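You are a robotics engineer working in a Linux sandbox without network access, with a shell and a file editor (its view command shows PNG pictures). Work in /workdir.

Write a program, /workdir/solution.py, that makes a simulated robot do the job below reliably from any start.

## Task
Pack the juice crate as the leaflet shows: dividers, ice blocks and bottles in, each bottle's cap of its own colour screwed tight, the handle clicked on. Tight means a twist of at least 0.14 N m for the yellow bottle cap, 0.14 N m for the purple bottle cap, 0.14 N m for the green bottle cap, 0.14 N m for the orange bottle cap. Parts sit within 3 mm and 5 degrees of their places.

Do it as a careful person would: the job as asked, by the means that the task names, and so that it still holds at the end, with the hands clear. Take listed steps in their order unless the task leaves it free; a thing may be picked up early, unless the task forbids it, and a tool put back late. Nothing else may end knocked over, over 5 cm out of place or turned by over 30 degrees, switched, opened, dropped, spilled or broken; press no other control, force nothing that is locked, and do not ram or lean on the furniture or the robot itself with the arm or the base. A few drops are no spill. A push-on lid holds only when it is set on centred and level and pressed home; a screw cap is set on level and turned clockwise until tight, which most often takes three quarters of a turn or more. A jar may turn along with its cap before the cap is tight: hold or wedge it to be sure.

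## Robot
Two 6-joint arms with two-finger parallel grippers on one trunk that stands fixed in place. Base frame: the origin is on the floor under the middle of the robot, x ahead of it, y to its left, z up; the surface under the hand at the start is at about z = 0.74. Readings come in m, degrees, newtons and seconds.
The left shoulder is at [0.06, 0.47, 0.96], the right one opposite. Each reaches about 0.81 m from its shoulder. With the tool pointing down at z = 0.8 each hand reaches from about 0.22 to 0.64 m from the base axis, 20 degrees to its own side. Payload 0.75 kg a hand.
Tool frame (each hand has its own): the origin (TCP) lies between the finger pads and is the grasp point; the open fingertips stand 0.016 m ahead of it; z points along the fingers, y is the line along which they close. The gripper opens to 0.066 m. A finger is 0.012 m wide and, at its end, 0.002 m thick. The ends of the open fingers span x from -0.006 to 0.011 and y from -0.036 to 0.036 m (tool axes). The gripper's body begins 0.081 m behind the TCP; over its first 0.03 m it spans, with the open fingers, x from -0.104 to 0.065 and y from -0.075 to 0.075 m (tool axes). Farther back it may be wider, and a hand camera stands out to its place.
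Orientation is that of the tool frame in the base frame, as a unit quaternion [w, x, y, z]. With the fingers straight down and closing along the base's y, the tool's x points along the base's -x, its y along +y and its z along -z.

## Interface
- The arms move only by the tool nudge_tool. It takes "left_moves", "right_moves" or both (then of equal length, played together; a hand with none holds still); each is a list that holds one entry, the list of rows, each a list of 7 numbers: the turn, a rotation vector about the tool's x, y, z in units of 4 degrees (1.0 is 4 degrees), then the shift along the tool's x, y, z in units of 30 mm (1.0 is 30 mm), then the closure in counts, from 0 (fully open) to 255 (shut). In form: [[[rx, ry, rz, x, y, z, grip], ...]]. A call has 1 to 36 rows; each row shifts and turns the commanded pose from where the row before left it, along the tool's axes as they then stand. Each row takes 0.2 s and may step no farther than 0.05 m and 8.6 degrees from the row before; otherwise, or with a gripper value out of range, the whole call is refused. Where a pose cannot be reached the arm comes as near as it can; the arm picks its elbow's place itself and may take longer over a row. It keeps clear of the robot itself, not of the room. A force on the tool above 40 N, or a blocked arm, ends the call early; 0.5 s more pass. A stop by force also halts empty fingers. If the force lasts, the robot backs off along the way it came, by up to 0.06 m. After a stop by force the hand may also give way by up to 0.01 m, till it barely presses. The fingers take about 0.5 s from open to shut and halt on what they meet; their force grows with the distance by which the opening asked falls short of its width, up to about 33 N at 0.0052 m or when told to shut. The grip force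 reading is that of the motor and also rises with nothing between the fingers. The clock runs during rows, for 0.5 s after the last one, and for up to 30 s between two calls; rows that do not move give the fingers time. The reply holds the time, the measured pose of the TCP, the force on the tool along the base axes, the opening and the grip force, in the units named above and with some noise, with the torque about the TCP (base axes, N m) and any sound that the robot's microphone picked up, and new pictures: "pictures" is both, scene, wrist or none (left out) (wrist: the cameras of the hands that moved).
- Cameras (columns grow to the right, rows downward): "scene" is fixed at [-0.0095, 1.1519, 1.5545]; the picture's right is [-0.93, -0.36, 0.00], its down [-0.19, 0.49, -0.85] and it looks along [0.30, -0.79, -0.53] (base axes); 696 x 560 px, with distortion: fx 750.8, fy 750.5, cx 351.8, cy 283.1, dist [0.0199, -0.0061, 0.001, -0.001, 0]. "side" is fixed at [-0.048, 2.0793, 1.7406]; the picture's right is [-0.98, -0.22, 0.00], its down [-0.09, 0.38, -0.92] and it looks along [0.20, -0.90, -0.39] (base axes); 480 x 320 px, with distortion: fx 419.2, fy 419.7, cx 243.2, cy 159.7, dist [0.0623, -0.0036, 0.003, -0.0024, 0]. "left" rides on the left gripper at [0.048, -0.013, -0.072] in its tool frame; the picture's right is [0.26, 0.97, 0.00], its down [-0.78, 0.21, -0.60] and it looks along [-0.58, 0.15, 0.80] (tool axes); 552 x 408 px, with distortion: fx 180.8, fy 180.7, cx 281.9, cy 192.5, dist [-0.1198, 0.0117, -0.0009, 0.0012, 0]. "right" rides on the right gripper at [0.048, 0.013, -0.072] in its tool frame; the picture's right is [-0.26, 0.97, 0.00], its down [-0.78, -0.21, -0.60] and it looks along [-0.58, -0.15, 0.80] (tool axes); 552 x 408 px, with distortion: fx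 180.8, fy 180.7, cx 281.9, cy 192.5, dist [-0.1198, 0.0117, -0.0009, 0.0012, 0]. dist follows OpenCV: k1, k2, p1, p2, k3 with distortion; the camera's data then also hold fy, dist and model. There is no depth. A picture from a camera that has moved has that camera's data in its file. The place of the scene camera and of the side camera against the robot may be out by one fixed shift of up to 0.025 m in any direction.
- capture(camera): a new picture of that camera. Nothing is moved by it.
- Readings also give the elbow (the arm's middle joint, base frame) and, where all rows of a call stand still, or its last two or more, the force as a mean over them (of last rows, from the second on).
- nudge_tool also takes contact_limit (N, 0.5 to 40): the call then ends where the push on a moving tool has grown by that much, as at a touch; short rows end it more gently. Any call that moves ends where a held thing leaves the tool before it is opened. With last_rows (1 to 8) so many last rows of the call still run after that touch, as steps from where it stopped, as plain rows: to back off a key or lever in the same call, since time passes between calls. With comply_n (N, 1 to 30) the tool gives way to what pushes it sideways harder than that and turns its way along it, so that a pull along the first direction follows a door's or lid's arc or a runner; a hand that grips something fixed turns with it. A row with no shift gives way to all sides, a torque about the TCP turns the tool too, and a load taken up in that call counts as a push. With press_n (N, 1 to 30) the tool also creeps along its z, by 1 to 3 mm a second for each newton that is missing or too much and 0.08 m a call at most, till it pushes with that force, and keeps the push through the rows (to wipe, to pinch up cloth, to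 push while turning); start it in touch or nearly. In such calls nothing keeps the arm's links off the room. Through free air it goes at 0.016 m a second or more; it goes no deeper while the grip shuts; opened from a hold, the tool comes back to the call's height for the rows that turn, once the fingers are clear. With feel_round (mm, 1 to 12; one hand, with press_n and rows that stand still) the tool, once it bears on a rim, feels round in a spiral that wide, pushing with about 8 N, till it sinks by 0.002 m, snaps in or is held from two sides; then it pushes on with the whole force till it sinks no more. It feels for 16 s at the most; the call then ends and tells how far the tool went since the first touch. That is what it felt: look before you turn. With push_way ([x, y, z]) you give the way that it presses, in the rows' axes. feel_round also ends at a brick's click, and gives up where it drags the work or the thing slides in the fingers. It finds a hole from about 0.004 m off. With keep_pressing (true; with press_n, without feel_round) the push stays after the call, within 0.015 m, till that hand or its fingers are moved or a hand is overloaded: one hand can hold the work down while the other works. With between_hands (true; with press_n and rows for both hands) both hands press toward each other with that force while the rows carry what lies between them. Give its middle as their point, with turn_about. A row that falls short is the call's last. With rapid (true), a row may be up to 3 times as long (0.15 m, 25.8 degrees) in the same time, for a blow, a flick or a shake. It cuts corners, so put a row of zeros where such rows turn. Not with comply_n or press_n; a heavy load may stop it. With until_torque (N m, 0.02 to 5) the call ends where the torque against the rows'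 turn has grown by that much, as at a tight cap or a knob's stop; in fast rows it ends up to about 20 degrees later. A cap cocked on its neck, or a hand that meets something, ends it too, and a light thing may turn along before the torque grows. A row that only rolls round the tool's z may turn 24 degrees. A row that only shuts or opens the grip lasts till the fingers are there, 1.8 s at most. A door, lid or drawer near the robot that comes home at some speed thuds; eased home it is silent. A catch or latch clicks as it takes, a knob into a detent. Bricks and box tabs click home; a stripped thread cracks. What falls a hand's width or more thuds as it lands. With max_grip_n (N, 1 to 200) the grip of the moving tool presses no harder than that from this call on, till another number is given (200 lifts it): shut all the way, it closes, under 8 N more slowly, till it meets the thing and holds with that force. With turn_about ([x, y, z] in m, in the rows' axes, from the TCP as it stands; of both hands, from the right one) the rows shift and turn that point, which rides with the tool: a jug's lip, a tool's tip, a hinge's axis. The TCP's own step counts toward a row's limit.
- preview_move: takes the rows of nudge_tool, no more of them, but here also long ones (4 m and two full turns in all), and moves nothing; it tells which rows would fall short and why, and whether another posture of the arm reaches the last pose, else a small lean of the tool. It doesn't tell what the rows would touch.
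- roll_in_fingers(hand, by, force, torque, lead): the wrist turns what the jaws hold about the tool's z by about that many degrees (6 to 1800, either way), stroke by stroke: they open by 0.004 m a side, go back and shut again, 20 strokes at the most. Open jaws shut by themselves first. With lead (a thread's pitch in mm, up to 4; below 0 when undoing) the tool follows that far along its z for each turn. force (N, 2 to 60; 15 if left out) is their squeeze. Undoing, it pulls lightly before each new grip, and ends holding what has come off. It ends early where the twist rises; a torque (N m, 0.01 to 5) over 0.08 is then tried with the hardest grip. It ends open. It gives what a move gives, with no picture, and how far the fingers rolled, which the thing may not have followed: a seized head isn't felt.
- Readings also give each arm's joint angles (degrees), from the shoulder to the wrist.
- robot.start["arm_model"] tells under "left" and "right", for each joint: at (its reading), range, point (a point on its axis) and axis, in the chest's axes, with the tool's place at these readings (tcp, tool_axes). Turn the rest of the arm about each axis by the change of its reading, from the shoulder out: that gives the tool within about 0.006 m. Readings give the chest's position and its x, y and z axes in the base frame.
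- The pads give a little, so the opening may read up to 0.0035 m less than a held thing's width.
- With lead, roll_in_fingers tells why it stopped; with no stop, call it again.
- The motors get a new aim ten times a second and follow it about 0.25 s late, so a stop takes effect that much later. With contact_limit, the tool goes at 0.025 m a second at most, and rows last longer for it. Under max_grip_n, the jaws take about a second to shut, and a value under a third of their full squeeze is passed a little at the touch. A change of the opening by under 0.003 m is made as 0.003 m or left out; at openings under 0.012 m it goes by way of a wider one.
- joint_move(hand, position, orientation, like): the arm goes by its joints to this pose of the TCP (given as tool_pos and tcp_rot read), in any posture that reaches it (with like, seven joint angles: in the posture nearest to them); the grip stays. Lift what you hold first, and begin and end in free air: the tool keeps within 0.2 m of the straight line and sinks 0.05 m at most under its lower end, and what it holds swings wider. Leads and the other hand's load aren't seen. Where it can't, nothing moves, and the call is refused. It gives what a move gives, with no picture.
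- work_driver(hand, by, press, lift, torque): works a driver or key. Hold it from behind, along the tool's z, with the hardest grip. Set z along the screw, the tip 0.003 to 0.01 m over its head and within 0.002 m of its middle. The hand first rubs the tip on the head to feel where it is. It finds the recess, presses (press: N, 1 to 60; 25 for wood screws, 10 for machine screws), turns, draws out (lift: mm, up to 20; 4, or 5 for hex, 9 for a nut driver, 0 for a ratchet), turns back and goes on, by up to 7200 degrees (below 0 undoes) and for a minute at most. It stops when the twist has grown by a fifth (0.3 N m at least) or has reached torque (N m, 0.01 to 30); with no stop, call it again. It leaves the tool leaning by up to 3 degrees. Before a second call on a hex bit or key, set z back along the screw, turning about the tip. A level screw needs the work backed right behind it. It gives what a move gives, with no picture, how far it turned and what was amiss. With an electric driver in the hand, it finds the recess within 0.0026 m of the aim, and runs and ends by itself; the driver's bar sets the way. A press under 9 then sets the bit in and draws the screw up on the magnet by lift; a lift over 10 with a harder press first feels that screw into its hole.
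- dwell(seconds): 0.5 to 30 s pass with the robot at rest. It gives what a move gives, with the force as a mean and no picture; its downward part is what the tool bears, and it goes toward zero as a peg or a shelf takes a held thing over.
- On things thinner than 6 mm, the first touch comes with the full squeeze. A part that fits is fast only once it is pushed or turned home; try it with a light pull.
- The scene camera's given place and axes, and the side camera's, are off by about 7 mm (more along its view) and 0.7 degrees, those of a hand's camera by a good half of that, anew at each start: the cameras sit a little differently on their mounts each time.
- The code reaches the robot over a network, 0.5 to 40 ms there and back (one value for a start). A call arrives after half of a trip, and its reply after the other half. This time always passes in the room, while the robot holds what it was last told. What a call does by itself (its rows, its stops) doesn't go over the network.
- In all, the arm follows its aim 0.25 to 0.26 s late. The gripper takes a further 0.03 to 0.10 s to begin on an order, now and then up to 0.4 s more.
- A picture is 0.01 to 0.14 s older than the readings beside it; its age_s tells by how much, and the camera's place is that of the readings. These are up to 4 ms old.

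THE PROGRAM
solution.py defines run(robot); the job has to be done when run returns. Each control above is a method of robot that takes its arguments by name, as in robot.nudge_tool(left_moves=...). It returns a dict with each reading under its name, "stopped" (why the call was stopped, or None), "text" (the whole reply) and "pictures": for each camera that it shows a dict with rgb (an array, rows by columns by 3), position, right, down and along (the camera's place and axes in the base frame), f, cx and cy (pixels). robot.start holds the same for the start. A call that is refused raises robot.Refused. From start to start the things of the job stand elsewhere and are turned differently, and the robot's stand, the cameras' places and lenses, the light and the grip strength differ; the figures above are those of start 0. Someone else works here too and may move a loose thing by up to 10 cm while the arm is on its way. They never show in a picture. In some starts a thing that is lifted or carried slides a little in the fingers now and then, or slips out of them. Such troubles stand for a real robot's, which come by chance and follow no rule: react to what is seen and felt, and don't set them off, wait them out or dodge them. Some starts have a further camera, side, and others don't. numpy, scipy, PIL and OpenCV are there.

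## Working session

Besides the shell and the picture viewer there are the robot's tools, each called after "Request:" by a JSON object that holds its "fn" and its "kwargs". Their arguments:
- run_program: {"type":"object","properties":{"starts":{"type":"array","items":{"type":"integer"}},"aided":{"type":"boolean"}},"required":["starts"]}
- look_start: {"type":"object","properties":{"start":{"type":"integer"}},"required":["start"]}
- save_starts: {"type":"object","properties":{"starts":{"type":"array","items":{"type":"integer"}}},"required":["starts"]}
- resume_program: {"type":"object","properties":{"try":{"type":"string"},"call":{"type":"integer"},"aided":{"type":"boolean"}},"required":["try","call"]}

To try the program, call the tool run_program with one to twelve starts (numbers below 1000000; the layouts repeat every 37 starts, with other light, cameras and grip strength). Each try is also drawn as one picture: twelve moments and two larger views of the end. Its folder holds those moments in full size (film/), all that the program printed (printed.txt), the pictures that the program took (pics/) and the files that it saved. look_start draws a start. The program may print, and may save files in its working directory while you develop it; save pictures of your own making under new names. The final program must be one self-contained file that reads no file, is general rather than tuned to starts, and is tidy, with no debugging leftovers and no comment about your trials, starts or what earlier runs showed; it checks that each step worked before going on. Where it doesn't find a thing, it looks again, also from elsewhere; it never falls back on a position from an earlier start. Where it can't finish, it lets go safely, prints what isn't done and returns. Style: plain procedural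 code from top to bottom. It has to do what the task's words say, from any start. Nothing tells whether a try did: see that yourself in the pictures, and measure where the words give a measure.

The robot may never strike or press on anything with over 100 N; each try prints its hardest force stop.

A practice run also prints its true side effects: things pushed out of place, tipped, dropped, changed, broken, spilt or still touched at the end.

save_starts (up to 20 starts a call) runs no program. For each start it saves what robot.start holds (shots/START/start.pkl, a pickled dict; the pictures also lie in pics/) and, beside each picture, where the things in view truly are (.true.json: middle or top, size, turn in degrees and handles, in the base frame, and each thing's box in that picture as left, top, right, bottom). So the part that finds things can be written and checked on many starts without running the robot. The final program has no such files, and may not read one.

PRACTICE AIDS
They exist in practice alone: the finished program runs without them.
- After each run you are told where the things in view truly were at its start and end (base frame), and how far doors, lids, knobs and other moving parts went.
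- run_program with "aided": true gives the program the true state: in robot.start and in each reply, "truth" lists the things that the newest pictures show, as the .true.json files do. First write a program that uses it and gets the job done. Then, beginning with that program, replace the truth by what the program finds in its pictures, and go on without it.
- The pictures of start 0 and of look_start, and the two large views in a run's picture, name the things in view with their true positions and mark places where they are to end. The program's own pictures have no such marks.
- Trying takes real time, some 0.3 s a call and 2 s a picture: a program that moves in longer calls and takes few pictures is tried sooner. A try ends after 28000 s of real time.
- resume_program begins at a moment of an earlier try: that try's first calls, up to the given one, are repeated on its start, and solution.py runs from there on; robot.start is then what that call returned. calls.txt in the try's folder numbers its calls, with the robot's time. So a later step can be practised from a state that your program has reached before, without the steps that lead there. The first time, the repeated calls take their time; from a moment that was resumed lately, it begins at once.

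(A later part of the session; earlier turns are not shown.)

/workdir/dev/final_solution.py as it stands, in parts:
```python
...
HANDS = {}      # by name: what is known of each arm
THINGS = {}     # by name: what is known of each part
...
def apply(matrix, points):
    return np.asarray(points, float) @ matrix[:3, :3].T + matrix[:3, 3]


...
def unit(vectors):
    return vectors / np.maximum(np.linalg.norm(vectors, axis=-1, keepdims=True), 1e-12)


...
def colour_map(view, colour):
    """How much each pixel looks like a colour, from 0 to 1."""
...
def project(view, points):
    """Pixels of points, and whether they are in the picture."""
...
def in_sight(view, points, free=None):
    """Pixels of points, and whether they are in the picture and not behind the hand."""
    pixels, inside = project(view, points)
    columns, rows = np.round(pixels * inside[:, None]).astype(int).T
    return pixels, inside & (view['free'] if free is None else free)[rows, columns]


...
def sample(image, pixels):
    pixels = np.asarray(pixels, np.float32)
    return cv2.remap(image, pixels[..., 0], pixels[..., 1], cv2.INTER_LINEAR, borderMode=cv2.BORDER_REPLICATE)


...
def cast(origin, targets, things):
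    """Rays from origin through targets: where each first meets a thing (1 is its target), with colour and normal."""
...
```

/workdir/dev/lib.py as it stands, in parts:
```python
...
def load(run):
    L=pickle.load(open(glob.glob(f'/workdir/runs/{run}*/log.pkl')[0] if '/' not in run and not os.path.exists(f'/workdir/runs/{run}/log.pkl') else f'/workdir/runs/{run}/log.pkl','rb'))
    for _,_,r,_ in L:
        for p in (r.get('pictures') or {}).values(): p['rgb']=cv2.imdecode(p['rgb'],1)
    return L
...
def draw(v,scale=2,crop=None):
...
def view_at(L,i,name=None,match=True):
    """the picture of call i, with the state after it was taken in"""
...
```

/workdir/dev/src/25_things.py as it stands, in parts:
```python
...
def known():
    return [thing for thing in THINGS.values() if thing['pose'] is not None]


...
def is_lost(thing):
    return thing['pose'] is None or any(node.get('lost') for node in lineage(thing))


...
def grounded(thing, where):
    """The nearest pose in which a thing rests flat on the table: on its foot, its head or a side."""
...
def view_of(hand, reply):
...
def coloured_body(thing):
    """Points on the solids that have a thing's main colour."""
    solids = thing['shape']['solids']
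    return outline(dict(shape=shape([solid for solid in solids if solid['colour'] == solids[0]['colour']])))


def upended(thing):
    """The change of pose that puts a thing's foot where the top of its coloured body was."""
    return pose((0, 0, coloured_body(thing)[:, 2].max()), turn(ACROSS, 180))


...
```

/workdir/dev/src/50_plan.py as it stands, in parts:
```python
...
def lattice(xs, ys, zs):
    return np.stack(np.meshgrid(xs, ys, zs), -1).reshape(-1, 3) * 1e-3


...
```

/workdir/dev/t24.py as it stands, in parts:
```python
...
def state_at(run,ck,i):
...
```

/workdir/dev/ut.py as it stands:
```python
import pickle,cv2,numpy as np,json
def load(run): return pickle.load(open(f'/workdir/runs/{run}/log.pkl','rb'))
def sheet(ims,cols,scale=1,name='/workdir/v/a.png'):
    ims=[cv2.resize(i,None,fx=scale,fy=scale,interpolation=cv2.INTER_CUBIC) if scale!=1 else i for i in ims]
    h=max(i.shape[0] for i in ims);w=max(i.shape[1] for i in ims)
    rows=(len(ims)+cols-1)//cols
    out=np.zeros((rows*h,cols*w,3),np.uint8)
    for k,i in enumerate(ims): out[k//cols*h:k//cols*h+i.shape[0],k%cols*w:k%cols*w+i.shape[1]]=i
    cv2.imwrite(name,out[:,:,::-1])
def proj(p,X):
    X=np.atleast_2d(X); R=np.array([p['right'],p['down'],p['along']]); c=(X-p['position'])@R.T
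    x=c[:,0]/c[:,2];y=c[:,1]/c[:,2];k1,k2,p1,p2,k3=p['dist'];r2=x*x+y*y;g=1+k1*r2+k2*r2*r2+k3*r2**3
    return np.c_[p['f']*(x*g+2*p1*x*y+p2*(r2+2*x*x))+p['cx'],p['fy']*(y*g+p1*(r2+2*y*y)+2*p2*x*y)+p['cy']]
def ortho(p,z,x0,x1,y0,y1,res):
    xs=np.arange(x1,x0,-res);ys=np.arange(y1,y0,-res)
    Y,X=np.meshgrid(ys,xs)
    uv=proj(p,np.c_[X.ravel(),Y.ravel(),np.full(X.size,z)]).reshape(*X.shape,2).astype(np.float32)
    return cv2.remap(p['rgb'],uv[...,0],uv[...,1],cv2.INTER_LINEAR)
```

Request:
{"fn": "run_program", "kwargs": {"starts": [1,2,3,4], "aided": true}}

```text
start 1: the program ran to its end; ended at 493 s after 160 calls; force stops 0; side effects: none; picture: runs/033_start1/film.png
truly, at the start (base frame, m): juice crate middle [0.471, -0.054, 0.78], turned 80.0 degrees; short divider middle [0.49, 0.342, 0.775], turned -118.0 degrees; short divider middle [0.527, 0.322, 0.775], turned -118.0 degrees; long divider middle [0.565, 0.303, 0.775], turned -118.0 degrees; ice block middle [0.662, 0.275, 0.792], turned -68.0 degrees; ice block middle [0.582, 0.181, 0.792], turned 78.0 degrees; lemon juice bottle middle [0.414, -0.345, 0.8], turned 166.0 degrees; beetroot juice bottle middle [0.592, -0.388, 0.8], turned 6.0 degrees; apple juice bottle middle [0.663, -0.292, 0.8], turned -60.0 degrees; carrot juice bottle middle [0.492, -0.288, 0.8], turned -170.0 degrees; yellow bottle cap middle [0.622, -0.137, 0.748], turned -162.0 degrees; purple bottle cap middle [0.336, -0.007, 0.748], turned 178.0 degrees; green bottle cap middle [0.347, 0.181, 0.748], turned -169.0 degrees; orange bottle cap middle [0.292, -0.158, 0.748], turned 30.0 degrees; carrying handle middle [0.566, 0.457, 0.804], turned 12.0 degrees; divider rack middle [0.527,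 0.322, 0.751], turned -118.0 degrees
truly, at the end (base frame, m): juice crate middle [0.471, -0.054, 0.78], turned 80.0 degrees; short divider middle [0.49, 0.342, 0.775], turned -118.0 degrees; short divider middle [0.528, 0.322, 0.775], turned -118.0 degrees; long divider middle [0.565, 0.303, 0.775], turned -118.0 degrees; ice block middle [0.662, 0.275, 0.792], turned -68.0 degrees; ice block middle [0.36, 0.289, 0.763], turned 16.0 degrees; lemon juice bottle middle [0.368, -0.318, 0.8], turned -47.0 degrees; beetroot juice bottle middle [0.592, -0.388, 0.8], turned 6.0 degrees; apple juice bottle middle [0.663, -0.292, 0.8], turned -60.0 degrees; carrot juice bottle middle [0.492, -0.288, 0.8], turned -170.0 degrees; yellow bottle cap middle [0.622, -0.137, 0.748], turned -162.0 degrees; purple bottle cap middle [0.336, -0.007, 0.748], turned 178.0 degrees; green bottle cap middle [0.347, 0.181, 0.748], turned -169.0 degrees; orange bottle cap middle [0.292, -0.158, 0.748], turned 30.0 degrees; carrying handle middle [0.425, 0.472, 0.804], turned -1.0 degrees; divider rack middle [0.528, 0.322, 0.751], turned -118.0 degrees
calls 162 wall 489

start 2: the program ran to its end; ended at 420 s after 142 calls; force stops 0; side effects: none; picture: runs/033_start2/film.png
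truly, at the start (base frame, m): juice crate middle [0.544, 0.02, 0.78], turned -87.0 degrees; short divider middle [0.422, 0.248, 0.775], turned -92.0 degrees; short divider middle [0.464, 0.246, 0.775], turned -92.0 degrees; long divider middle [0.506, 0.244, 0.775], turned -92.0 degrees; ice block middle [0.524, 0.503, 0.792], turned -141.0 degrees; ice block middle [0.328, 0.205, 0.792], turned -100.0 degrees; lemon juice bottle middle [0.573, -0.278, 0.8], turned -96.0 degrees; beetroot juice bottle middle [0.333, -0.115, 0.8], turned -108.0 degrees; apple juice bottle middle [0.478, -0.331, 0.8], turned -165.0 degrees; carrot juice bottle middle [0.337, -0.308, 0.8], turned 19.0 degrees; yellow bottle cap middle [0.296, 0.14, 0.748], turned 171.0 degrees; purple bottle cap middle [0.606, -0.369, 0.748], turned -22.0 degrees; green bottle cap middle [0.455, -0.204, 0.748], turned -173.0 degrees; orange bottle cap middle [0.34, 0.069, 0.748], turned -123.0 degrees; carrying handle middle [0.523, 0.388, 0.804], turned 3.0 degrees; divider rack middle [0.464, 0.246, 0.751], turned -92.0 degrees
truly, at the end (base frame, m): juice crate middle [0.544, 0.02, 0.78], turned -87.0 degrees; short divider middle [0.426, 0.246, 0.775], turned -90.0 degrees; short divider middle [0.468, 0.246, 0.775], turned -90.0 degrees; long divider middle [0.51, 0.246, 0.775], turned -90.0 degrees; ice block middle [0.517, 0.511, 0.792], turned -151.0 degrees; ice block middle [0.359, 0.228, 0.763], turned -150.0 degrees; lemon juice bottle middle [0.462, -0.317, 0.8], turned 90.0 degrees; beetroot juice bottle middle [0.333, -0.115, 0.8], turned -108.0 degrees; apple juice bottle middle [0.308, -0.018, 0.8], turned -165.0 degrees; carrot juice bottle middle [0.337, -0.308, 0.8], turned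 19.0 degrees; yellow bottle cap middle [0.296, 0.14, 0.748], turned 171.0 degrees; purple bottle cap middle [0.606, -0.369, 0.748], turned -22.0 degrees; green bottle cap middle [0.481, -0.2, 0.748], turned -171.0 degrees; orange bottle cap middle [0.34, 0.069, 0.748], turned -123.0 degrees; carrying handle middle [0.46, 0.414, 0.804], turned -10.0 degrees; divider rack middle [0.468, 0.246, 0.751], turned -90.0 degrees
calls 144 wall 420

start 3: the program ran to its end; ended at 493 s after 160 calls; force stops 0; side effects: none; picture: runs/033_start3/film.png
truly, at the start (base frame, m): juice crate middle [0.533, 0.014, 0.78], turned -87.0 degrees; short divider middle [0.492, 0.303, 0.775], turned -92.0 degrees; short divider middle [0.534, 0.301, 0.775], turned -92.0 degrees; long divider middle [0.576, 0.3, 0.775], turned -92.0 degrees; ice block middle [0.302, 0.105, 0.792], turned 174.0 degrees; ice block middle [0.424, 0.199, 0.792], turned 71.0 degrees; lemon juice bottle middle [0.496, -0.353, 0.8], turned -81.0 degrees; beetroot juice bottle middle [0.536, -0.173, 0.8], turned 0.0 degrees; apple juice bottle middle [0.341, -0.03, 0.8], turned -108.0 degrees; carrot juice bottle middle [0.473, -0.467, 0.8], turned -118.0 degrees; yellow bottle cap middle [0.511, 0.176, 0.748], turned -13.0 degrees; purple bottle cap middle [0.405, 0.042, 0.748], turned 84.0 degrees; green bottle cap middle [0.377, 0.111, 0.748], turned -142.0 degrees; orange bottle cap middle [0.353, -0.374, 0.748], turned 154.0 degrees; carrying handle middle [0.437, 0.475, 0.804], turned 15.0 degrees
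truly, at the end (base frame, m): juice crate middle [0.533, 0.014, 0.78], turned -87.0 degrees; short divider middle [0.492, 0.301, 0.775], turned -92.0 degrees; short divider middle [0.534, 0.301, 0.775], turned -92.0 degrees; long divider middle [0.576, 0.3, 0.775], turned -92.0 degrees; ice block middle [0.302, 0.105, 0.792], turned 174.0 degrees; ice block middle [0.315, 0.232, 0.792], turned 117.0 degrees; lemon juice bottle middle [0.42, -0.245, 0.8], turned 40.0 degrees; beetroot juice bottle middle [0.536, -0.173, 0.8], turned 0.0 degrees; apple juice bottle middle [0.341, -0.03, 0.8], turned -108.0 degrees; carrot juice bottle middle [0.473, -0.467, 0.8], turned -118.0 degrees; yellow bottle cap middle [0.511, 0.176, 0.748], turned -13.0 degrees; purple bottle cap middle [0.405, 0.042, 0.748], turned 84.0 degrees; green bottle cap middle [0.377, 0.111, 0.748], turned -142.0 degrees; orange bottle cap middle [0.353, -0.374, 0.748], turned 154.0 degrees; carrying handle middle [0.435, 0.484, 0.804], turned 172.0 degrees; divider rack middle [0.534, 0.301, 0.751], turned -92.0 degrees
calls 162 wall 487

start 4: the program ran to its end; ended at 436 s after 150 calls; force stops 0; side effects: none; picture: runs/033_start4/film.png
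truly, at the start (base frame, m): juice crate middle [0.475, 0.054, 0.78], turned 90.0 degrees; short divider middle [0.568, 0.273, 0.775], turned -84.0 degrees; short divider middle [0.609, 0.278, 0.775], turned -84.0 degrees; long divider middle [0.651, 0.282, 0.775], turned -84.0 degrees; ice block middle [0.418, 0.325, 0.792], turned 2.0 degrees; ice block middle [0.402, 0.515, 0.792], turned 117.0 degrees; lemon juice bottle middle [0.592, -0.453, 0.8], turned -107.0 degrees; beetroot juice bottle middle [0.413, -0.155, 0.8], turned 144.0 degrees; apple juice bottle middle [0.684, -0.214, 0.8], turned 66.0 degrees; carrot juice bottle middle [0.548, -0.137, 0.8], turned 169.0 degrees; yellow bottle cap middle [0.322, -0.334, 0.748], turned -93.0 degrees; purple bottle cap middle [0.351, -0.015, 0.748], turned -101.0 degrees; green bottle cap middle [0.317, -0.112, 0.748], turned 2.0 degrees; orange bottle cap middle [0.365, 0.14, 0.748], turned 89.0 degrees; carrying handle middle [0.434, 0.419, 0.804], turned -10.0 degrees; divider rack middle [0.609, 0.278, 0.751], turned -84.0 degrees
truly, at the end (base frame, m): juice crate middle [0.475, 0.054, 0.78], turned 90.0 degrees; short divider middle [0.568, 0.273, 0.775], turned -84.0 degrees; short divider middle [0.609, 0.278, 0.775], turned -84.0 degrees; long divider middle [0.651, 0.282, 0.775], turned -84.0 degrees; ice block middle [0.44, 0.307, 0.792], turned -13.0 degrees; ice block middle [0.402, 0.515, 0.792], turned 117.0 degrees; lemon juice bottle middle [0.494, -0.38, 0.8], turned 174.0 degrees; beetroot juice bottle middle [0.413, -0.155, 0.8], turned 144.0 degrees; apple juice bottle middle [0.684, -0.214, 0.8], turned 66.0 degrees; carrot juice bottle middle [0.548, -0.137, 0.8], turned 169.0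 degrees; yellow bottle cap middle [0.322, -0.334, 0.748], turned -93.0 degrees; purple bottle cap middle [0.351, -0.015, 0.748], turned -101.0 degrees; green bottle cap middle [0.317, -0.112, 0.748], turned 2.0 degrees; orange bottle cap middle [0.365, 0.14, 0.748], turned 89.0 degrees; carrying handle middle [0.469, 0.422, 0.804], turned -163.0 degrees; divider rack middle [0.609, 0.278, 0.751], turned -84.0 degrees
calls 152 wall 429
```

```bash
cd /workdir/runs; for k in 1 2 3 4; do echo == $k; grep -vE "was False|hollow|down \[|lifted" 033_start$k/notes.txt | cut -c1-150 | awk '/TOPPLED first/{p=1} /STOOD first/{print;p=0} /TOPPLED yellow/{p=0} p||/STOOD|TROUBLE|FALLEN/'; done
```

```text
== 1
25 76s TOPPLED first ice block
38 124s found first ice block [341.7 339.0 763.4] None 1.17 90 was [366.7 353.5]
38 124s FALLEN first ice block 90
38 124s aside first ice block left 1.22 [0.36 0.34] []
40 134s turn rechecked first ice block 180
40 134s reach first ice block left support 0.975 63.7 off 94.5 180
40 134s TROUBLE the first ice block is not where it was
41 136s FALLEN first ice block 90
41 136s aside first ice block left 1.5 [0.36 0.34] []
42 140s turn rechecked first ice block 180
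42 140s reach first ice block left support 0.934 64.4 off 94.6 180
42 140s TROUBLE the first ice block is not where it was
43 142s FALLEN first ice block 90.1
43 142s aside first ice block left 1.21 [0.36 0.34] []
44 146s turn rechecked first ice block 180
44 146s reach first ice block left support 0.946 66.5 off 94.7 180
44 146s TROUBLE the first ice block is not where it was
45 148s FALLEN first ice block 89.9
45 148s aside first ice block left 1.49 [0.36 0.34] []
46 151s turn rechecked first ice block 180
46 151s reach first ice block left support 0.87 65.3 off 94.8 180
46 151s TROUBLE the first ice block is not where it was
47 153s FALLEN first ice block 90.2
47 153s aside first ice block left 1.2 [0.36 0.34] []
48 157s turn rechecked first ice block 180
48 157s reach first ice block left support 0.948 65.2 off 94.9 180
48 157s TROUBLE the first ice block is not where it was
50 164s reach yellow bottle right support 0.896 40.6 off 0.238 0.295
55 171s grip 31.2 [0.4 -0.4 1.3]
73 229s FALLEN yellow bottle 97
75 240s TROUBLE the yellow bottle is not where it was
89 287s FALLEN yellow bottle 102
91 298s TROUBLE the yellow bottle is not where it was
105 346s FALLEN yellow bottle 79.9
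107 357s TROUBLE the yellow bottle is not where it was
108 359s FALLEN yellow bottle 90
118 382s STOOD yellow bottle 0.936 8.54e-07
145 458s FALLEN handle 88.7
157 487s STOOD handle 0.939 0
== 2
22 67s TOPPLED first ice block
35 114s found first ice block [338.9 274.0 763.4] None 1.16 90 was [312.6 265.3]
35 114s FALLEN first ice block 90
35 114s TROUBLE there is no way to set the first ice block aside
35 114s FALLEN first ice block 90
35 114s TROUBLE there is no way to set the first ice block aside
35 114s FALLEN first ice block 90
35 114s TROUBLE there is no way to set the first ice block aside
35 114s FALLEN first ice block 90
35 114s TROUBLE there is no way to set the first ice block aside
35 114s FALLEN first ice block 90
35 114s TROUBLE there is no way to set the first ice block aside
36 128s reach yellow bottle right support 0.963 30.9 off 0.56 0.235
40 133s grip 31 [0.45 0.50 0.08]
58 194s FALLEN yellow bottle 90
72 231s TROUBLE the yellow bottle is not where it was
88 283s FALLEN yellow bottle 90
100 311s STOOD yellow bottle 0.79 1.48e-06
127 385s FALLEN handle 90
139 413s STOOD handle 0.9 1.71e-06
== 3
25 72s TOPPLED first ice block
38 121s found first ice block [365.8 298.7 763.4] None 1.15 90 was [374.3 309.3]
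38 121s FALLEN first ice block 90
38 121s aside first ice block left 1.97 [0.38 0.30] []
40 133s gone [('first ice block', '0.00 0.00 70')]
40 133s reach first ice block left support 0 70.1 off 5.55e-14 3.86e-15
40 133s TROUBLE the first ice block is not where it was
54 184s found first ice block [398.1 381.9 763.4] None 1.16 90 was [365.8 298.7]
54 184s FALLEN first ice block 90
54 184s aside first ice block left 4.98 [0.32 0.24] []
56 195s reach first ice block left support 0.958 64.9 off 1.29 0.272
60 200s grip 46.4 [-0.31 0.43 0.61]
63 210s put down first ice block [2.2 0.3 -1.0] 0.866
65 212s STOOD first ice block 0.722 8.54e-07
65 212s STOOD first ice block 0.722 8.54e-07
91 287s FALLEN yellow bottle 90
93 297s TROUBLE the yellow bottle is not where it was
94 300s FALLEN yellow bottle 89.9
104 320s STOOD yellow bottle 0.812 2.09e-06
128 397s FALLEN handle 90
130 408s TROUBLE the handle is not where it was
144 456s FALLEN handle 90
157 487s STOOD handle 0.638 8.54e-07
== 4
22 69s TOPPLED first ice block
35 118s found first ice block [365.6 325.3 763.4] None 1.13 90 was [346.6 323.8]
35 118s FALLEN first ice block 90
35 118s aside first ice block left 1.3 [0.44 0.31] []
37 128s reach first ice block left support 0.974 75.5 off 0.499 0.489
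42 135s grip 46.4 [-0.8 1.1 0.1]
44 143s SLIPPED first ice block [434.0 302.1 853.3]
44 143s TROUBLE the first ice block has slipped out
47 148s found first ice block [436.7 309.5 740.0] None 1.05 1.71e-06 was [435.4 307.8]
47 148s FALLEN first ice block 1.71e-06
47 148s STOOD first ice block 1 1.71e-06
47 148s STOOD first ice block 1 1.71e-06
74 223s FALLEN yellow bottle 90
85 253s STOOD yellow bottle 0.685 0
109 323s FALLEN handle 33.3
118 343s TROUBLE the fingers have missed the handle
119 345s FALLEN handle 26.8
120 348s TROUBLE the handle is not where it was
133 395s FALLEN handle 90
147 430s STOOD handle 0.926 1.48e-06
```

```bash
cd /workdir/runs; for k in 1 2 3 4; do echo == $k; grep -vE "was False|hollow|down \[|lifted|FALLEN" 033_start$k/notes.txt | cut -c1-130 | awk '/TOPPLED yellow/{p=1} p'; done; cd ../dev; cat src/20_see.py | sed -n 1,110p
```

```text
== 1
60 181s TOPPLED yellow bottle
73 229s found yellow bottle [345.2 -240.8 782.9] None 0.79 97 was [374.6 -330.8]
73 229s aside yellow bottle right 6.5 [0.36 -0.29] []
75 240s gone [('yellow bottle', '0.40 0.99 29')]
75 240s reach yellow bottle right support 0.403 28.8 off 6.21e-14 3.41e-15
75 240s TROUBLE the yellow bottle is not where it was
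89 287s found yellow bottle [352.1 -239.9 788.4] None 0.8 102 was [345.2 -240.8]
89 287s aside yellow bottle right 6.64 [0.35 -0.27] []
91 298s gone [('yellow bottle', '0.39 0.96 30')]
91 298s reach yellow bottle right support 0.385 29.9 off 1.14e-13 2.62e-15
91 298s TROUBLE the yellow bottle is not where it was
105 346s found yellow bottle [371.6 -337.4 766.2] None 0.781 79.9 was [352.1 -239.9]
105 346s aside yellow bottle right 3.18 [0.36 -0.33] []
107 357s reach yellow bottle right support 0.799 34.4 off 3.58 12.7
107 357s TROUBLE the yellow bottle is not where it was
108 359s aside yellow bottle right 6.68 [0.36 -0.32] []
109 363s reach yellow bottle right support 0.908 41.8 off 0.544 0.4
113 369s grip 31 [0.02 -0.54 0.47]
116 379s put down yellow bottle [-0.65 -0.81 -0.13] 0.123
118 382s STOOD yellow bottle 0.936 8.54e-07
120 391s reach handle left support 0.985 198 off 2.68 0.254
127 399s grip 21.1 [-0.24 -0.49 0.06]
132 411s TOPPLED handle
145 458s found handle [408.7 452.0 781.0] None 0.888 88.7 was [404.4 440.9]
145 458s aside handle left 11.9 [0.42 0.48] []
147 469s reach handle left support 0.903 108 off 0.354 0.659
151 475s grip 18.9 [-0.9 -1.2 -0.5]
154 483s put down handle [2.2 -1.0 0.4] 0.22
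157 487s STOOD handle 0.939 0
== 2
45 147s TOPPLED yellow bottle
46 150s gone [('green cap', '0.00 0.19 23')]
54 180s found green cap [484.7 -192.6 740.0] None 0.977 0 was [460.2 -206.0]
58 194s found yellow bottle [433.2 -144.6 763.9] None 1.01 90 was [420.5 -272.6]
58 194s aside yellow bottle right 13.3 [0.39 -0.21] ['green bottle']
58 194s aside green bottle right 5.04 [0.32 -0.02] []
60 204s reach green bottle right support 0.859 41.3 off 0.0859 1.33
66 211s grip 31 [-0.13 0.72 -0.97]
69 221s put down green bottle [-1.7 0.8 -0.4] 0.222
71 224s aside yellow bottle right 6.97 [0.47 -0.32] []
72 231s gone [('yellow bottle', '0.45 0.86 38')]
72 231s reach yellow bottle right support 0.45 38.4 off 0.101 0.0233
72 231s TROUBLE the yellow bottle is not where it was
88 283s found yellow bottle [448.9 -245.8 763.9] None 1.16 90 was [436.2 -150.7]
88 283s aside yellow bottle right 8.01 [0.47 -0.32] []
90 294s reach yellow bottle right support 0.959 47.1 off 1.44 0.489
95 301s grip 31 [-0.70 -0.74 0.98]
98 309s put down yellow bottle [1.5 -0.8 0.2] 0.28
100 311s STOOD yellow bottle 0.79 1.48e-06
102 320s reach handle left support 0.934 191 off 1.79 0.0253
109 328s grip 21.4 [-0.6 0.0 -1.7]
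114 340s TOPPLED handle
127 385s found handle [457.6 342.7 751.9] None 1.02 90 was [466.3 399.9]
127 385s aside handle left 10.5 [0.47 0.42] []
129 395s reach handle left support 0.885 106 off 3.88 0.268
133 401s grip 19 [-0.0 -1.0 -1.0]
136 409s put down handle [1.3 -1.8 0.4] 0.48
139 413s STOOD handle 0.9 1.71e-06
== 3
78 241s TOPPLED yellow bottle
91 287s found yellow bottle [413.0 -144.1 763.9] None 1.05 90 was [435.4 -271.4]
91 287s aside yellow bottle right 4.06 [0.38 -0.17] []
93 297s turn rechecked yellow bottle 180
93 297s reach yellow bottle right support 0.785 58.7 off 105 180
93 297s TROUBLE the yellow bottle is not where it was
94 300s aside yellow bottle right 4.37 [0.42 -0.24] []
95 303s reach yellow bottle right support 0.983 82.2 off 1.42 0.104
99 308s grip 47.5 [0.0 -1.7 -0.4]
102 317s put down yellow bottle [2.7 -0.7 -1.0] 0.662
104 320s STOOD yellow bottle 0.812 2.09e-06
106 330s reach handle left support 0.932 197 off 1.41 0.181
110 335s grip 21.3 [-0.37 0.27 0.84]
115 348s TOPPLED handle
128 397s found handle [408.2 466.0 751.9] None 1.04 90 was [434.1 443.3]
128 397s aside handle left 12.6 [0.44 0.48] []
130 408s gone [('handle', '0.38 0.79 136')]
130 408s reach handle left support 0.381 136 off 2.78e-14 2.36e-16
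130 408s TROUBLE the handle is not where it was
144 456s found handle [408.3 465.7 751.9] None 1.05 90 was [408.2 466.0]
144 456s aside handle left 12.7 [0.44 0.48] []
146 467s reach handle left support 0.569 137 off 4.18 1.09
151 473s grip 18.9 [-0.93 0.77 -0.04]
154 482s put down handle [1.3 0.5 -0.2] 0.233
157 487s STOOD handle 0.638 8.54e-07
== 4
61 176s TOPPLED yellow bottle
74 223s found yellow bottle [505.1 -378.9 763.9] None 1.16 90 was [496.6 -393.6]
74 223s aside yellow bottle right 4.29 [0.50 -0.38] []
76 234s reach yellow bottle right support 0.963 43.8 off 1.6 0.129
80 240s grip 47.5 [0.76 0.45 -0.76]
83 251s put down yellow bottle [0.14 -0.26 -0.64] 0.183
85 253s STOOD yellow bottle 0.685 0
87 261s reach handle left support 0.826 124 off 1.05 0.00818
91 266s grip 21.3 [0.27 0.22 -0.04]
96 277s TOPPLED handle
109 323s found handle [434.9 426.5 751.9] None 0.996 33.3 was [451.9 430.2]
109 323s aside handle left 0.36 [0.45 0.43] []
111 334s reach handle left support 0.944 212 off 13.2 7.49
112 335s reach handle left support 0.964 103 off 13.1 7.1
117 342s grip 0 [0.1 0.6 1.2]
118 343s TROUBLE the fingers have missed the handle
119 345s aside handle left 1.06 [0.47 0.43] []
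120 348s gone [('handle', '0.04 0.17 80')]
120 348s reach handle left support 0.0396 79.6 off 0.095 0.00641
120 348s TROUBLE the handle is not where it was
133 395s found handle [479.5 328.2 751.9] None 1.03 90 was [438.6 435.6]
133 395s aside handle left 10 [0.47 0.43] []
135 407s reach handle left support 0.967 126 off 1.2 0.45
140 413s grip 19 [-0.25 -0.44 0.33]
144 425s put down handle [-0.7 -3.2 -0.3] 0.888
147 430s STOOD handle 0.926 1.48e-06

# ---------------------------------------------------------------- pictures

# Hue, its half range and the least saturation of each colour.
COLOURS = dict(wood=(31, 9, 0.36), orange=(24, 8, 0.36), yellow=(51, 10, 0.36), green=(85, 18, 0.2),
               teal=(172, 24, 0.16), blue=(209, 14, 0.3), purple=(-33, 24, 0.15))


def develop(picture, tint, camera):
    """A picture made ready for measuring."""
    view = {key: picture[key] for key in ('f', 'fy', 'cx', 'cy', 'dist')}
    view['rgb'] = picture['rgb'].astype(np.float32) / tint.astype(np.float32)
    view['hsv'] = cv2.split(cv2.cvtColor(cv2.GaussianBlur(view['rgb'], (0, 0), 0.6), cv2.COLOR_RGB2HSV))
    view.update(maps={}, camera=camera, hand=None, free=np.ones(view['rgb'].shape[:2], bool))
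    return view


def colour_map(view, colour):
    """How much each pixel looks like a colour, from 0 to 1."""
    if colour not in view['maps']:
        hue, saturation, value = view['hsv']
        if colour == 'white':
            result = ramp(saturation, 0.3, 0.15) * ramp(value, 15, 30)
        elif colour == 'dark':
            result = ramp(value, 105, 70) * ramp(saturation, 0.35, 0.2)
        else:
            middle, half_range, pale = COLOURS[colour]
            result = (ramp(np.abs(wrap(hue - middle)), half_range * 1.6, half_range)
                      * ramp(saturation, pale * 0.55, pale * 1.1) * ramp(value, 10, 20))
        view['maps'][colour] = result.astype(np.float32)
    return view['maps'][colour]


def project(view, points):
    """Pixels of points, and whether they are in the picture."""
    local = (points - view['camera'][:3, 3]) @ view['camera'][:3, :3]
    depth = np.maximum(local[:, 2], 1e-3)
    x, y = local[:, 0] / depth, local[:, 1] / depth
    k1, k2, p1, p2, k3 = view['dist']
    r2 = np.minimum(x * x + y * y, 9.0)
    gain = 1 + r2 * (k1 + r2 * (k2 + r2 * k3))
    u = view['f'] * (x * gain + 2 * p1 * x * y + p2 * (r2 + 2 * x * x)) + view['cx']
    v = view['fy'] * (y * gain + p1 * (r2 + 2 * y * y) + 2 * p2 * x * y) + view['cy']
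    rows, columns = view['free'].shape
    inside = (local[:, 2] > 0.01) & (r2 < 4.5) & (u > 3) & (v > 3) & (u < columns - 4) & (v < rows - 4)
    return np.c_[u, v], inside


def in_sight(view, points, free=None):
    """Pixels of points, and whether they are in the picture and not behind the hand."""
    pixels, inside = project(view, points)
    columns, rows = np.round(pixels * inside[:, None]).astype(int).T
    return pixels, inside & (view['free'] if free is None else free)[rows, columns]


def pixel_slopes(view, points):
    """How the pixels of points change as the points move: n x 2 x 3."""
    pixels = project(view, points)[0]
    return np.stack([(project(view, points + step)[0] - pixels) / 1e-5 for step in np.eye(3) * 1e-5], 2)


def sample(image, pixels):
    pixels = np.asarray(pixels, np.float32)
    return cv2.remap(image, pixels[..., 0], pixels[..., 1], cv2.INTER_LINEAR, borderMode=cv2.BORDER_REPLICATE)


def silhouette(view, things, margin):
    """The pixels that things cover, with a margin."""
    mask = np.zeros(view['free'].shape, np.uint8)
    for thing in things:
        points = apply(thing['pose'], thing['shape']['points'])
        pixels, inside = project(view, points)
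        ahead = unit(points - view['camera'][:3, 3]) @ view['camera'][:3, 2] > 0.33
        for owner in np.unique(thing['shape']['owners'][inside]):
            corners = pixels[ahead & (thing['shape']['owners'] == owner)].astype(np.int32)
            cv2.fillConvexPoly(mask, cv2.convexHull(corners), 1)
    return cv2.dilate(mask, np.ones((2 * margin + 1,) * 2)) > 0


def cast(origin, targets, things):
    """Rays from origin through targets: where each first meets a thing (1 is its target), with colour and normal."""
    reach = np.full(len(targets), np.inf)
    colours = np.full(len(targets), 'none', object)
    normals = np.zeros((len(targets), 3))
    for thing in things:
        rotation = thing['pose'][:3, :3]
        start = (origin - thing['pose'][:3, 3]) @ rotation
        ways = (targets - origin) @ rotation
        units = unit(ways)
        for solid in thing['shape']['solids']:
            offset = solid['centre'] - start
            near = np.flatnonzero(offset @ offset - (units @ offset) ** 2 < solid['radius'] ** 2)
            if not len(near):
                continue
            rates = ways[near] @ solid['normals'].T
            crossings = (solid['offsets'] - solid['normals'] @ start) / np.where(rates == 0, 1e-12, rates)
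            entries = np.where(rates < 0, crossings, -np.inf)
            entry, leaving = entries.max(1), np.where(rates < 0, np.inf, crossings).min(1)
            met = (entry < leaving) & (entry > 0) & (entry < reach[near])
            rays = near[met]
            reach[rays], colours[rays] = entry[met], solid['colour']
            normals[rays] = solid['normals'][entries[met].argmax(1)] @ rotation.T
    return reach, colours, normals


def visible_edges(view, thing, scenery):
    """Points on the edges that a thing should show in a picture, with the colours to either side."""
    model, rotation = thing['shape'], thing['pose'][:3, :3]
    eye = view['camera'][:3, 3]
    points = apply(thing['pose'], model['points'])
```

```bash
cd /workdir/dev; cat > t37.py <<'E'
from t24 import *
def views_between(L,lo,hi):
    V=[]
    for j in range(lo,hi+1):
        r=L[j][2]
        for name in (r.get('pictures') or {}):
            st=L[j+1][3]
            for n,h in HANDS.items(): h.update(st['hands'][n]);h['width']=r[n+'_width']
            V.append(view_of(HANDS[name],r))
    return V
def whiteness(thing,where,view):
    top=coloured_body(thing)[:,2].max()
    spots=apply(where,lattice((-2,2),(-2,2),[top*1e3+4]))
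    pixels,shown=in_sight(view,spots)
    colours=cast(view['camera'][:3,3],spots,[dict(thing,pose=where)]+[o for o in known() if o is not thing and not is_lost(o)])[1]
    pale=view['rgb'].min(2)
    if not (shown&(colours=='white')).all(): return np.nan
    return sample(pale,pixels[None]).mean()/np.median(pale[view['free']])
CASES=[('033_start1',25,25,38,48,'first ice block'),('033_start1',60,60,73,109,'yellow bottle'),('033_start2',22,22,35,35,'first ice block'),('033_start2',45,73,88,90,'yellow bottle'),('033_start3',25,41,54,56,'first ice block'),('033_start3',78,78,91,95,'yellow bottle'),('033_start4',22,22,35,37,'first ice block'),('033_start4',61,61,74,76,'yellow bottle'),('031_start28',94,135,147,150,'first ice block')]
if __name__=='__main__':
  for run,ck,lo,hi,good,name in CASES:
    L=state_at(run,ck,good);t=THINGS[name];P=grounded(t,t['pose']);print(run,name,P[:3,3]*1e3,P[:3,2])
    V=views_between(L,lo,good)
    for W in (P,P@upended(t)): print('   ',np.array([w for w in [whiteness(t,W,v) for v in V]]))
E
python t37.py
```

```text
033_start1 first ice block [367.66 247.89 763.4 ] [-0.27  0.96  0.  ]
    [0.71  nan 1.24  nan  nan  nan  nan  nan  nan  nan  nan  nan  nan 0.49  nan 0.52  nan]
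    [ nan 0.89 0.69  nan 1.04  nan 0.87 1.01  nan  nan 0.74  nan 0.49  nan 0.51  nan 0.49]
033_start1 yellow bottle [ 371.65 -339.    763.91] [-0.23  0.97 -0.  ]
    [ nan 1.71  nan  nan 1.75  nan 0.75 0.8   nan  nan 0.8   nan  nan  nan  nan 1.79 1.77  nan  nan 0.77 0.83  nan  nan 0.79  nan  nan  nan  nan 1.77 1.77  nan  nan 0.75 0.8   nan  nan 0.82  nan 1.09
 1.46]
    [0.4  0.63 0.61  nan  nan  nan  nan  nan  nan  nan  nan  nan 0.33 0.61 0.42 0.69  nan  nan  nan  nan  nan  nan  nan  nan  nan 0.34 0.63 0.41 0.67  nan  nan  nan  nan  nan  nan  nan  nan  nan  nan
  nan]
033_start2 first ice block [338.86 274.01 763.4 ] [ 0.49 -0.87 -0.  ]
    [ nan  nan  nan 0.71  nan  nan 0.62 0.86  nan 0.82  nan  nan]
    [0.87 0.42 0.74  nan  nan  nan  nan  nan  nan  nan  nan  nan]
033_start2 yellow bottle [ 447.65 -246.47  763.91] [-0.13  0.99 -0.  ]
    [ nan 1.76  nan 1.04  nan  nan  nan 0.91  nan  nan  nan  nan  nan]
    [0.48  nan 0.56  nan 0.36  nan 0.36  nan  nan  nan  nan  nan  nan]
033_start3 first ice block [399.4  381.68 763.4 ] [ 0.46 -0.89 -0.  ]
    [ nan 1.3  1.3   nan 1.11 1.41 0.68 0.73  nan  nan  nan  nan  nan]
    [0.59  nan  nan 0.98  nan  nan  nan  nan  nan  nan  nan  nan  nan]
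033_start3 yellow bottle [ 417.9  -247.17  763.91] [-0.04  1.   -0.  ]
    [ nan  nan  nan  nan 1.58  nan 1.09 0.84  nan  nan 0.65  nan  nan  nan]
    [0.5  0.58 0.45 0.44  nan  nan  nan  nan  nan  nan  nan  nan 0.34  nan]
033_start4 first ice block [365.59 325.75 763.4 ] [ 0.91 -0.42  0.  ]
    [ nan 0.54  nan  nan  nan 0.56 0.43 0.76  nan  nan  nan  nan  nan]
    [0.56  nan 1.13  nan 0.97  nan  nan  nan  nan  nan  nan  nan  nan]
033_start4 yellow bottle [ 503.65 -379.62  763.91] [0. 1. 0.]
    [1.66  nan  nan 1.82 1.6  1.55 0.84 0.74  nan  nan 0.71  nan 1.13]
    [ nan 0.58 0.5  0.75  nan  nan  nan  nan  nan  nan  nan  nan  nan]
031_start28 first ice block [474.47 211.05 763.4 ] [-0.43  0.9   0.  ]
    [1.7   nan  nan 1.6  1.64 1.52  nan  nan  nan  nan  nan  nan 1.21 1.22]
    [ nan 0.61 0.57  nan  nan  nan 0.3  0.32  nan  nan  nan  nan  nan  nan]
```

```bash
cd /workdir/dev; python - <<'E'
from lib import *
ims=[]
for run,i in (('033_start1',40),('033_start1',42),('033_start4',37),('033_start3',56)):
    L=load(run);v=view_at(L,i);t=THINGS['first ice block'];c=project(v,apply(t['pose'],[(0,0,.05)]))[0][0].astype(int)
    v['rgb']=v['rgb']*1.6
    ims.append(draw(v,1.5,[max(c[0]-90,0),max(c[1]-90,0),max(c[0]-90,0)+180,max(c[1]-90,0)+180]))
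sheet(ims,4)
E
```

```text
(no output)
```

View /workdir/v/a.png

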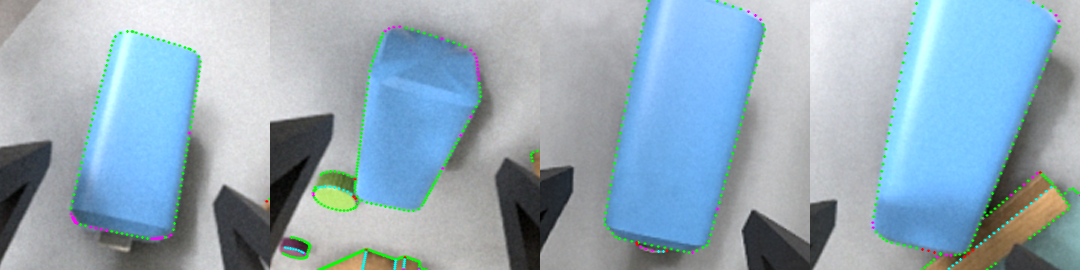

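```bash
cd /workdir/dev; cat > t38.py <<'E'
from t37 import *
def top_evidence(thing, where, view):
    top = coloured_body(thing)[:, 2].max()
    sight = view['camera'][:3, 3] - apply(where, (0, 0, top / 2))
    facing = unit(sight) @ where[:3, 2]
    face = apply(where, lattice((-8, -4, 0, 4, 8), (-8, -4, 0, 4, 8), [top * 1e3 * (facing > 0)]))
    facing = unit(view['camera'][:3, 3]-face.mean(0)) @ where[:3, 2] * np.sign(facing), np.sign(facing)
    pixels, shown = in_sight(view, face)
    plain = sample(colour_map(view, thing['shape']['solids'][0]['colour']), pixels[None]).mean()
    hid=cast(view['camera'][:3,3],face,[o for o in known() if o is not thing and not is_lost(o)])[0].min()<1
    return '%+.1f/%.2f@%.0f%s'%(facing[0]*facing[1],plain,np.linalg.norm(sight)*100,'H'*int(hid)) if shown.all() and facing[0]>0.2 else None
for run,ck,lo,hi,good,name in CASES:
    L=state_at(run,ck,good);t=THINGS[name];P=grounded(t,t['pose']);print(run,name,P[:3,2])
    V=views_between(L,lo,good)[:17]
    print('   ',*sorted(filter(None,[top_evidence(t,P,v) for v in V])))
E
python t38.py
```

```text
033_start1 first ice block [-0.27  0.96  0.  ]
    +0.3/0.99@38 +0.4/1.00@15 +0.5/1.00@16 -0.7/0.28@55 -0.8/0.20@68
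033_start1 yellow bottle [-0.23  0.97 -0.  ]
    +0.3/0.00@34 +0.3/0.00@34 +0.8/0.00@55 +0.8/0.00@68 +0.9/0.00@80 -0.8/1.00@17
033_start2 first ice block [ 0.49 -0.87 -0.  ]
    +0.5/0.40@51 +0.6/0.28@75 +0.7/0.19@63 -0.5/1.00@40
033_start2 yellow bottle [-0.13  0.99 -0.  ]
    +0.7/0.00@49 +0.8/0.00@59 -0.3/1.00@36
033_start3 first ice block [ 0.46 -0.89 -0.  ]
    +0.6/0.12@60 +0.7/0.10@72 -0.3/1.00@39
033_start3 yellow bottle [-0.04  1.   -0.  ]
    +0.7/0.00@48 +0.8/0.00@60 +0.8/0.00@72H -0.3/0.99@35 -0.6/1.00@14
033_start4 first ice block [ 0.91 -0.42  0.  ]
    +0.3/0.37@69 -0.4/1.00@40
033_start4 yellow bottle [0. 1. 0.]
    +0.2/0.00@33 +0.3/0.00@42 +0.6/0.00@14 +0.8/0.00@61 +0.9/0.00@72 +0.9/0.00@87
031_start28 first ice block [-0.43  0.9   0.  ]
    +0.2/0.13@33 +0.4/0.20@15 +0.4/0.22@15 +0.5/0.15@43 -0.5/1.00@54 -0.7/1.00@65
```

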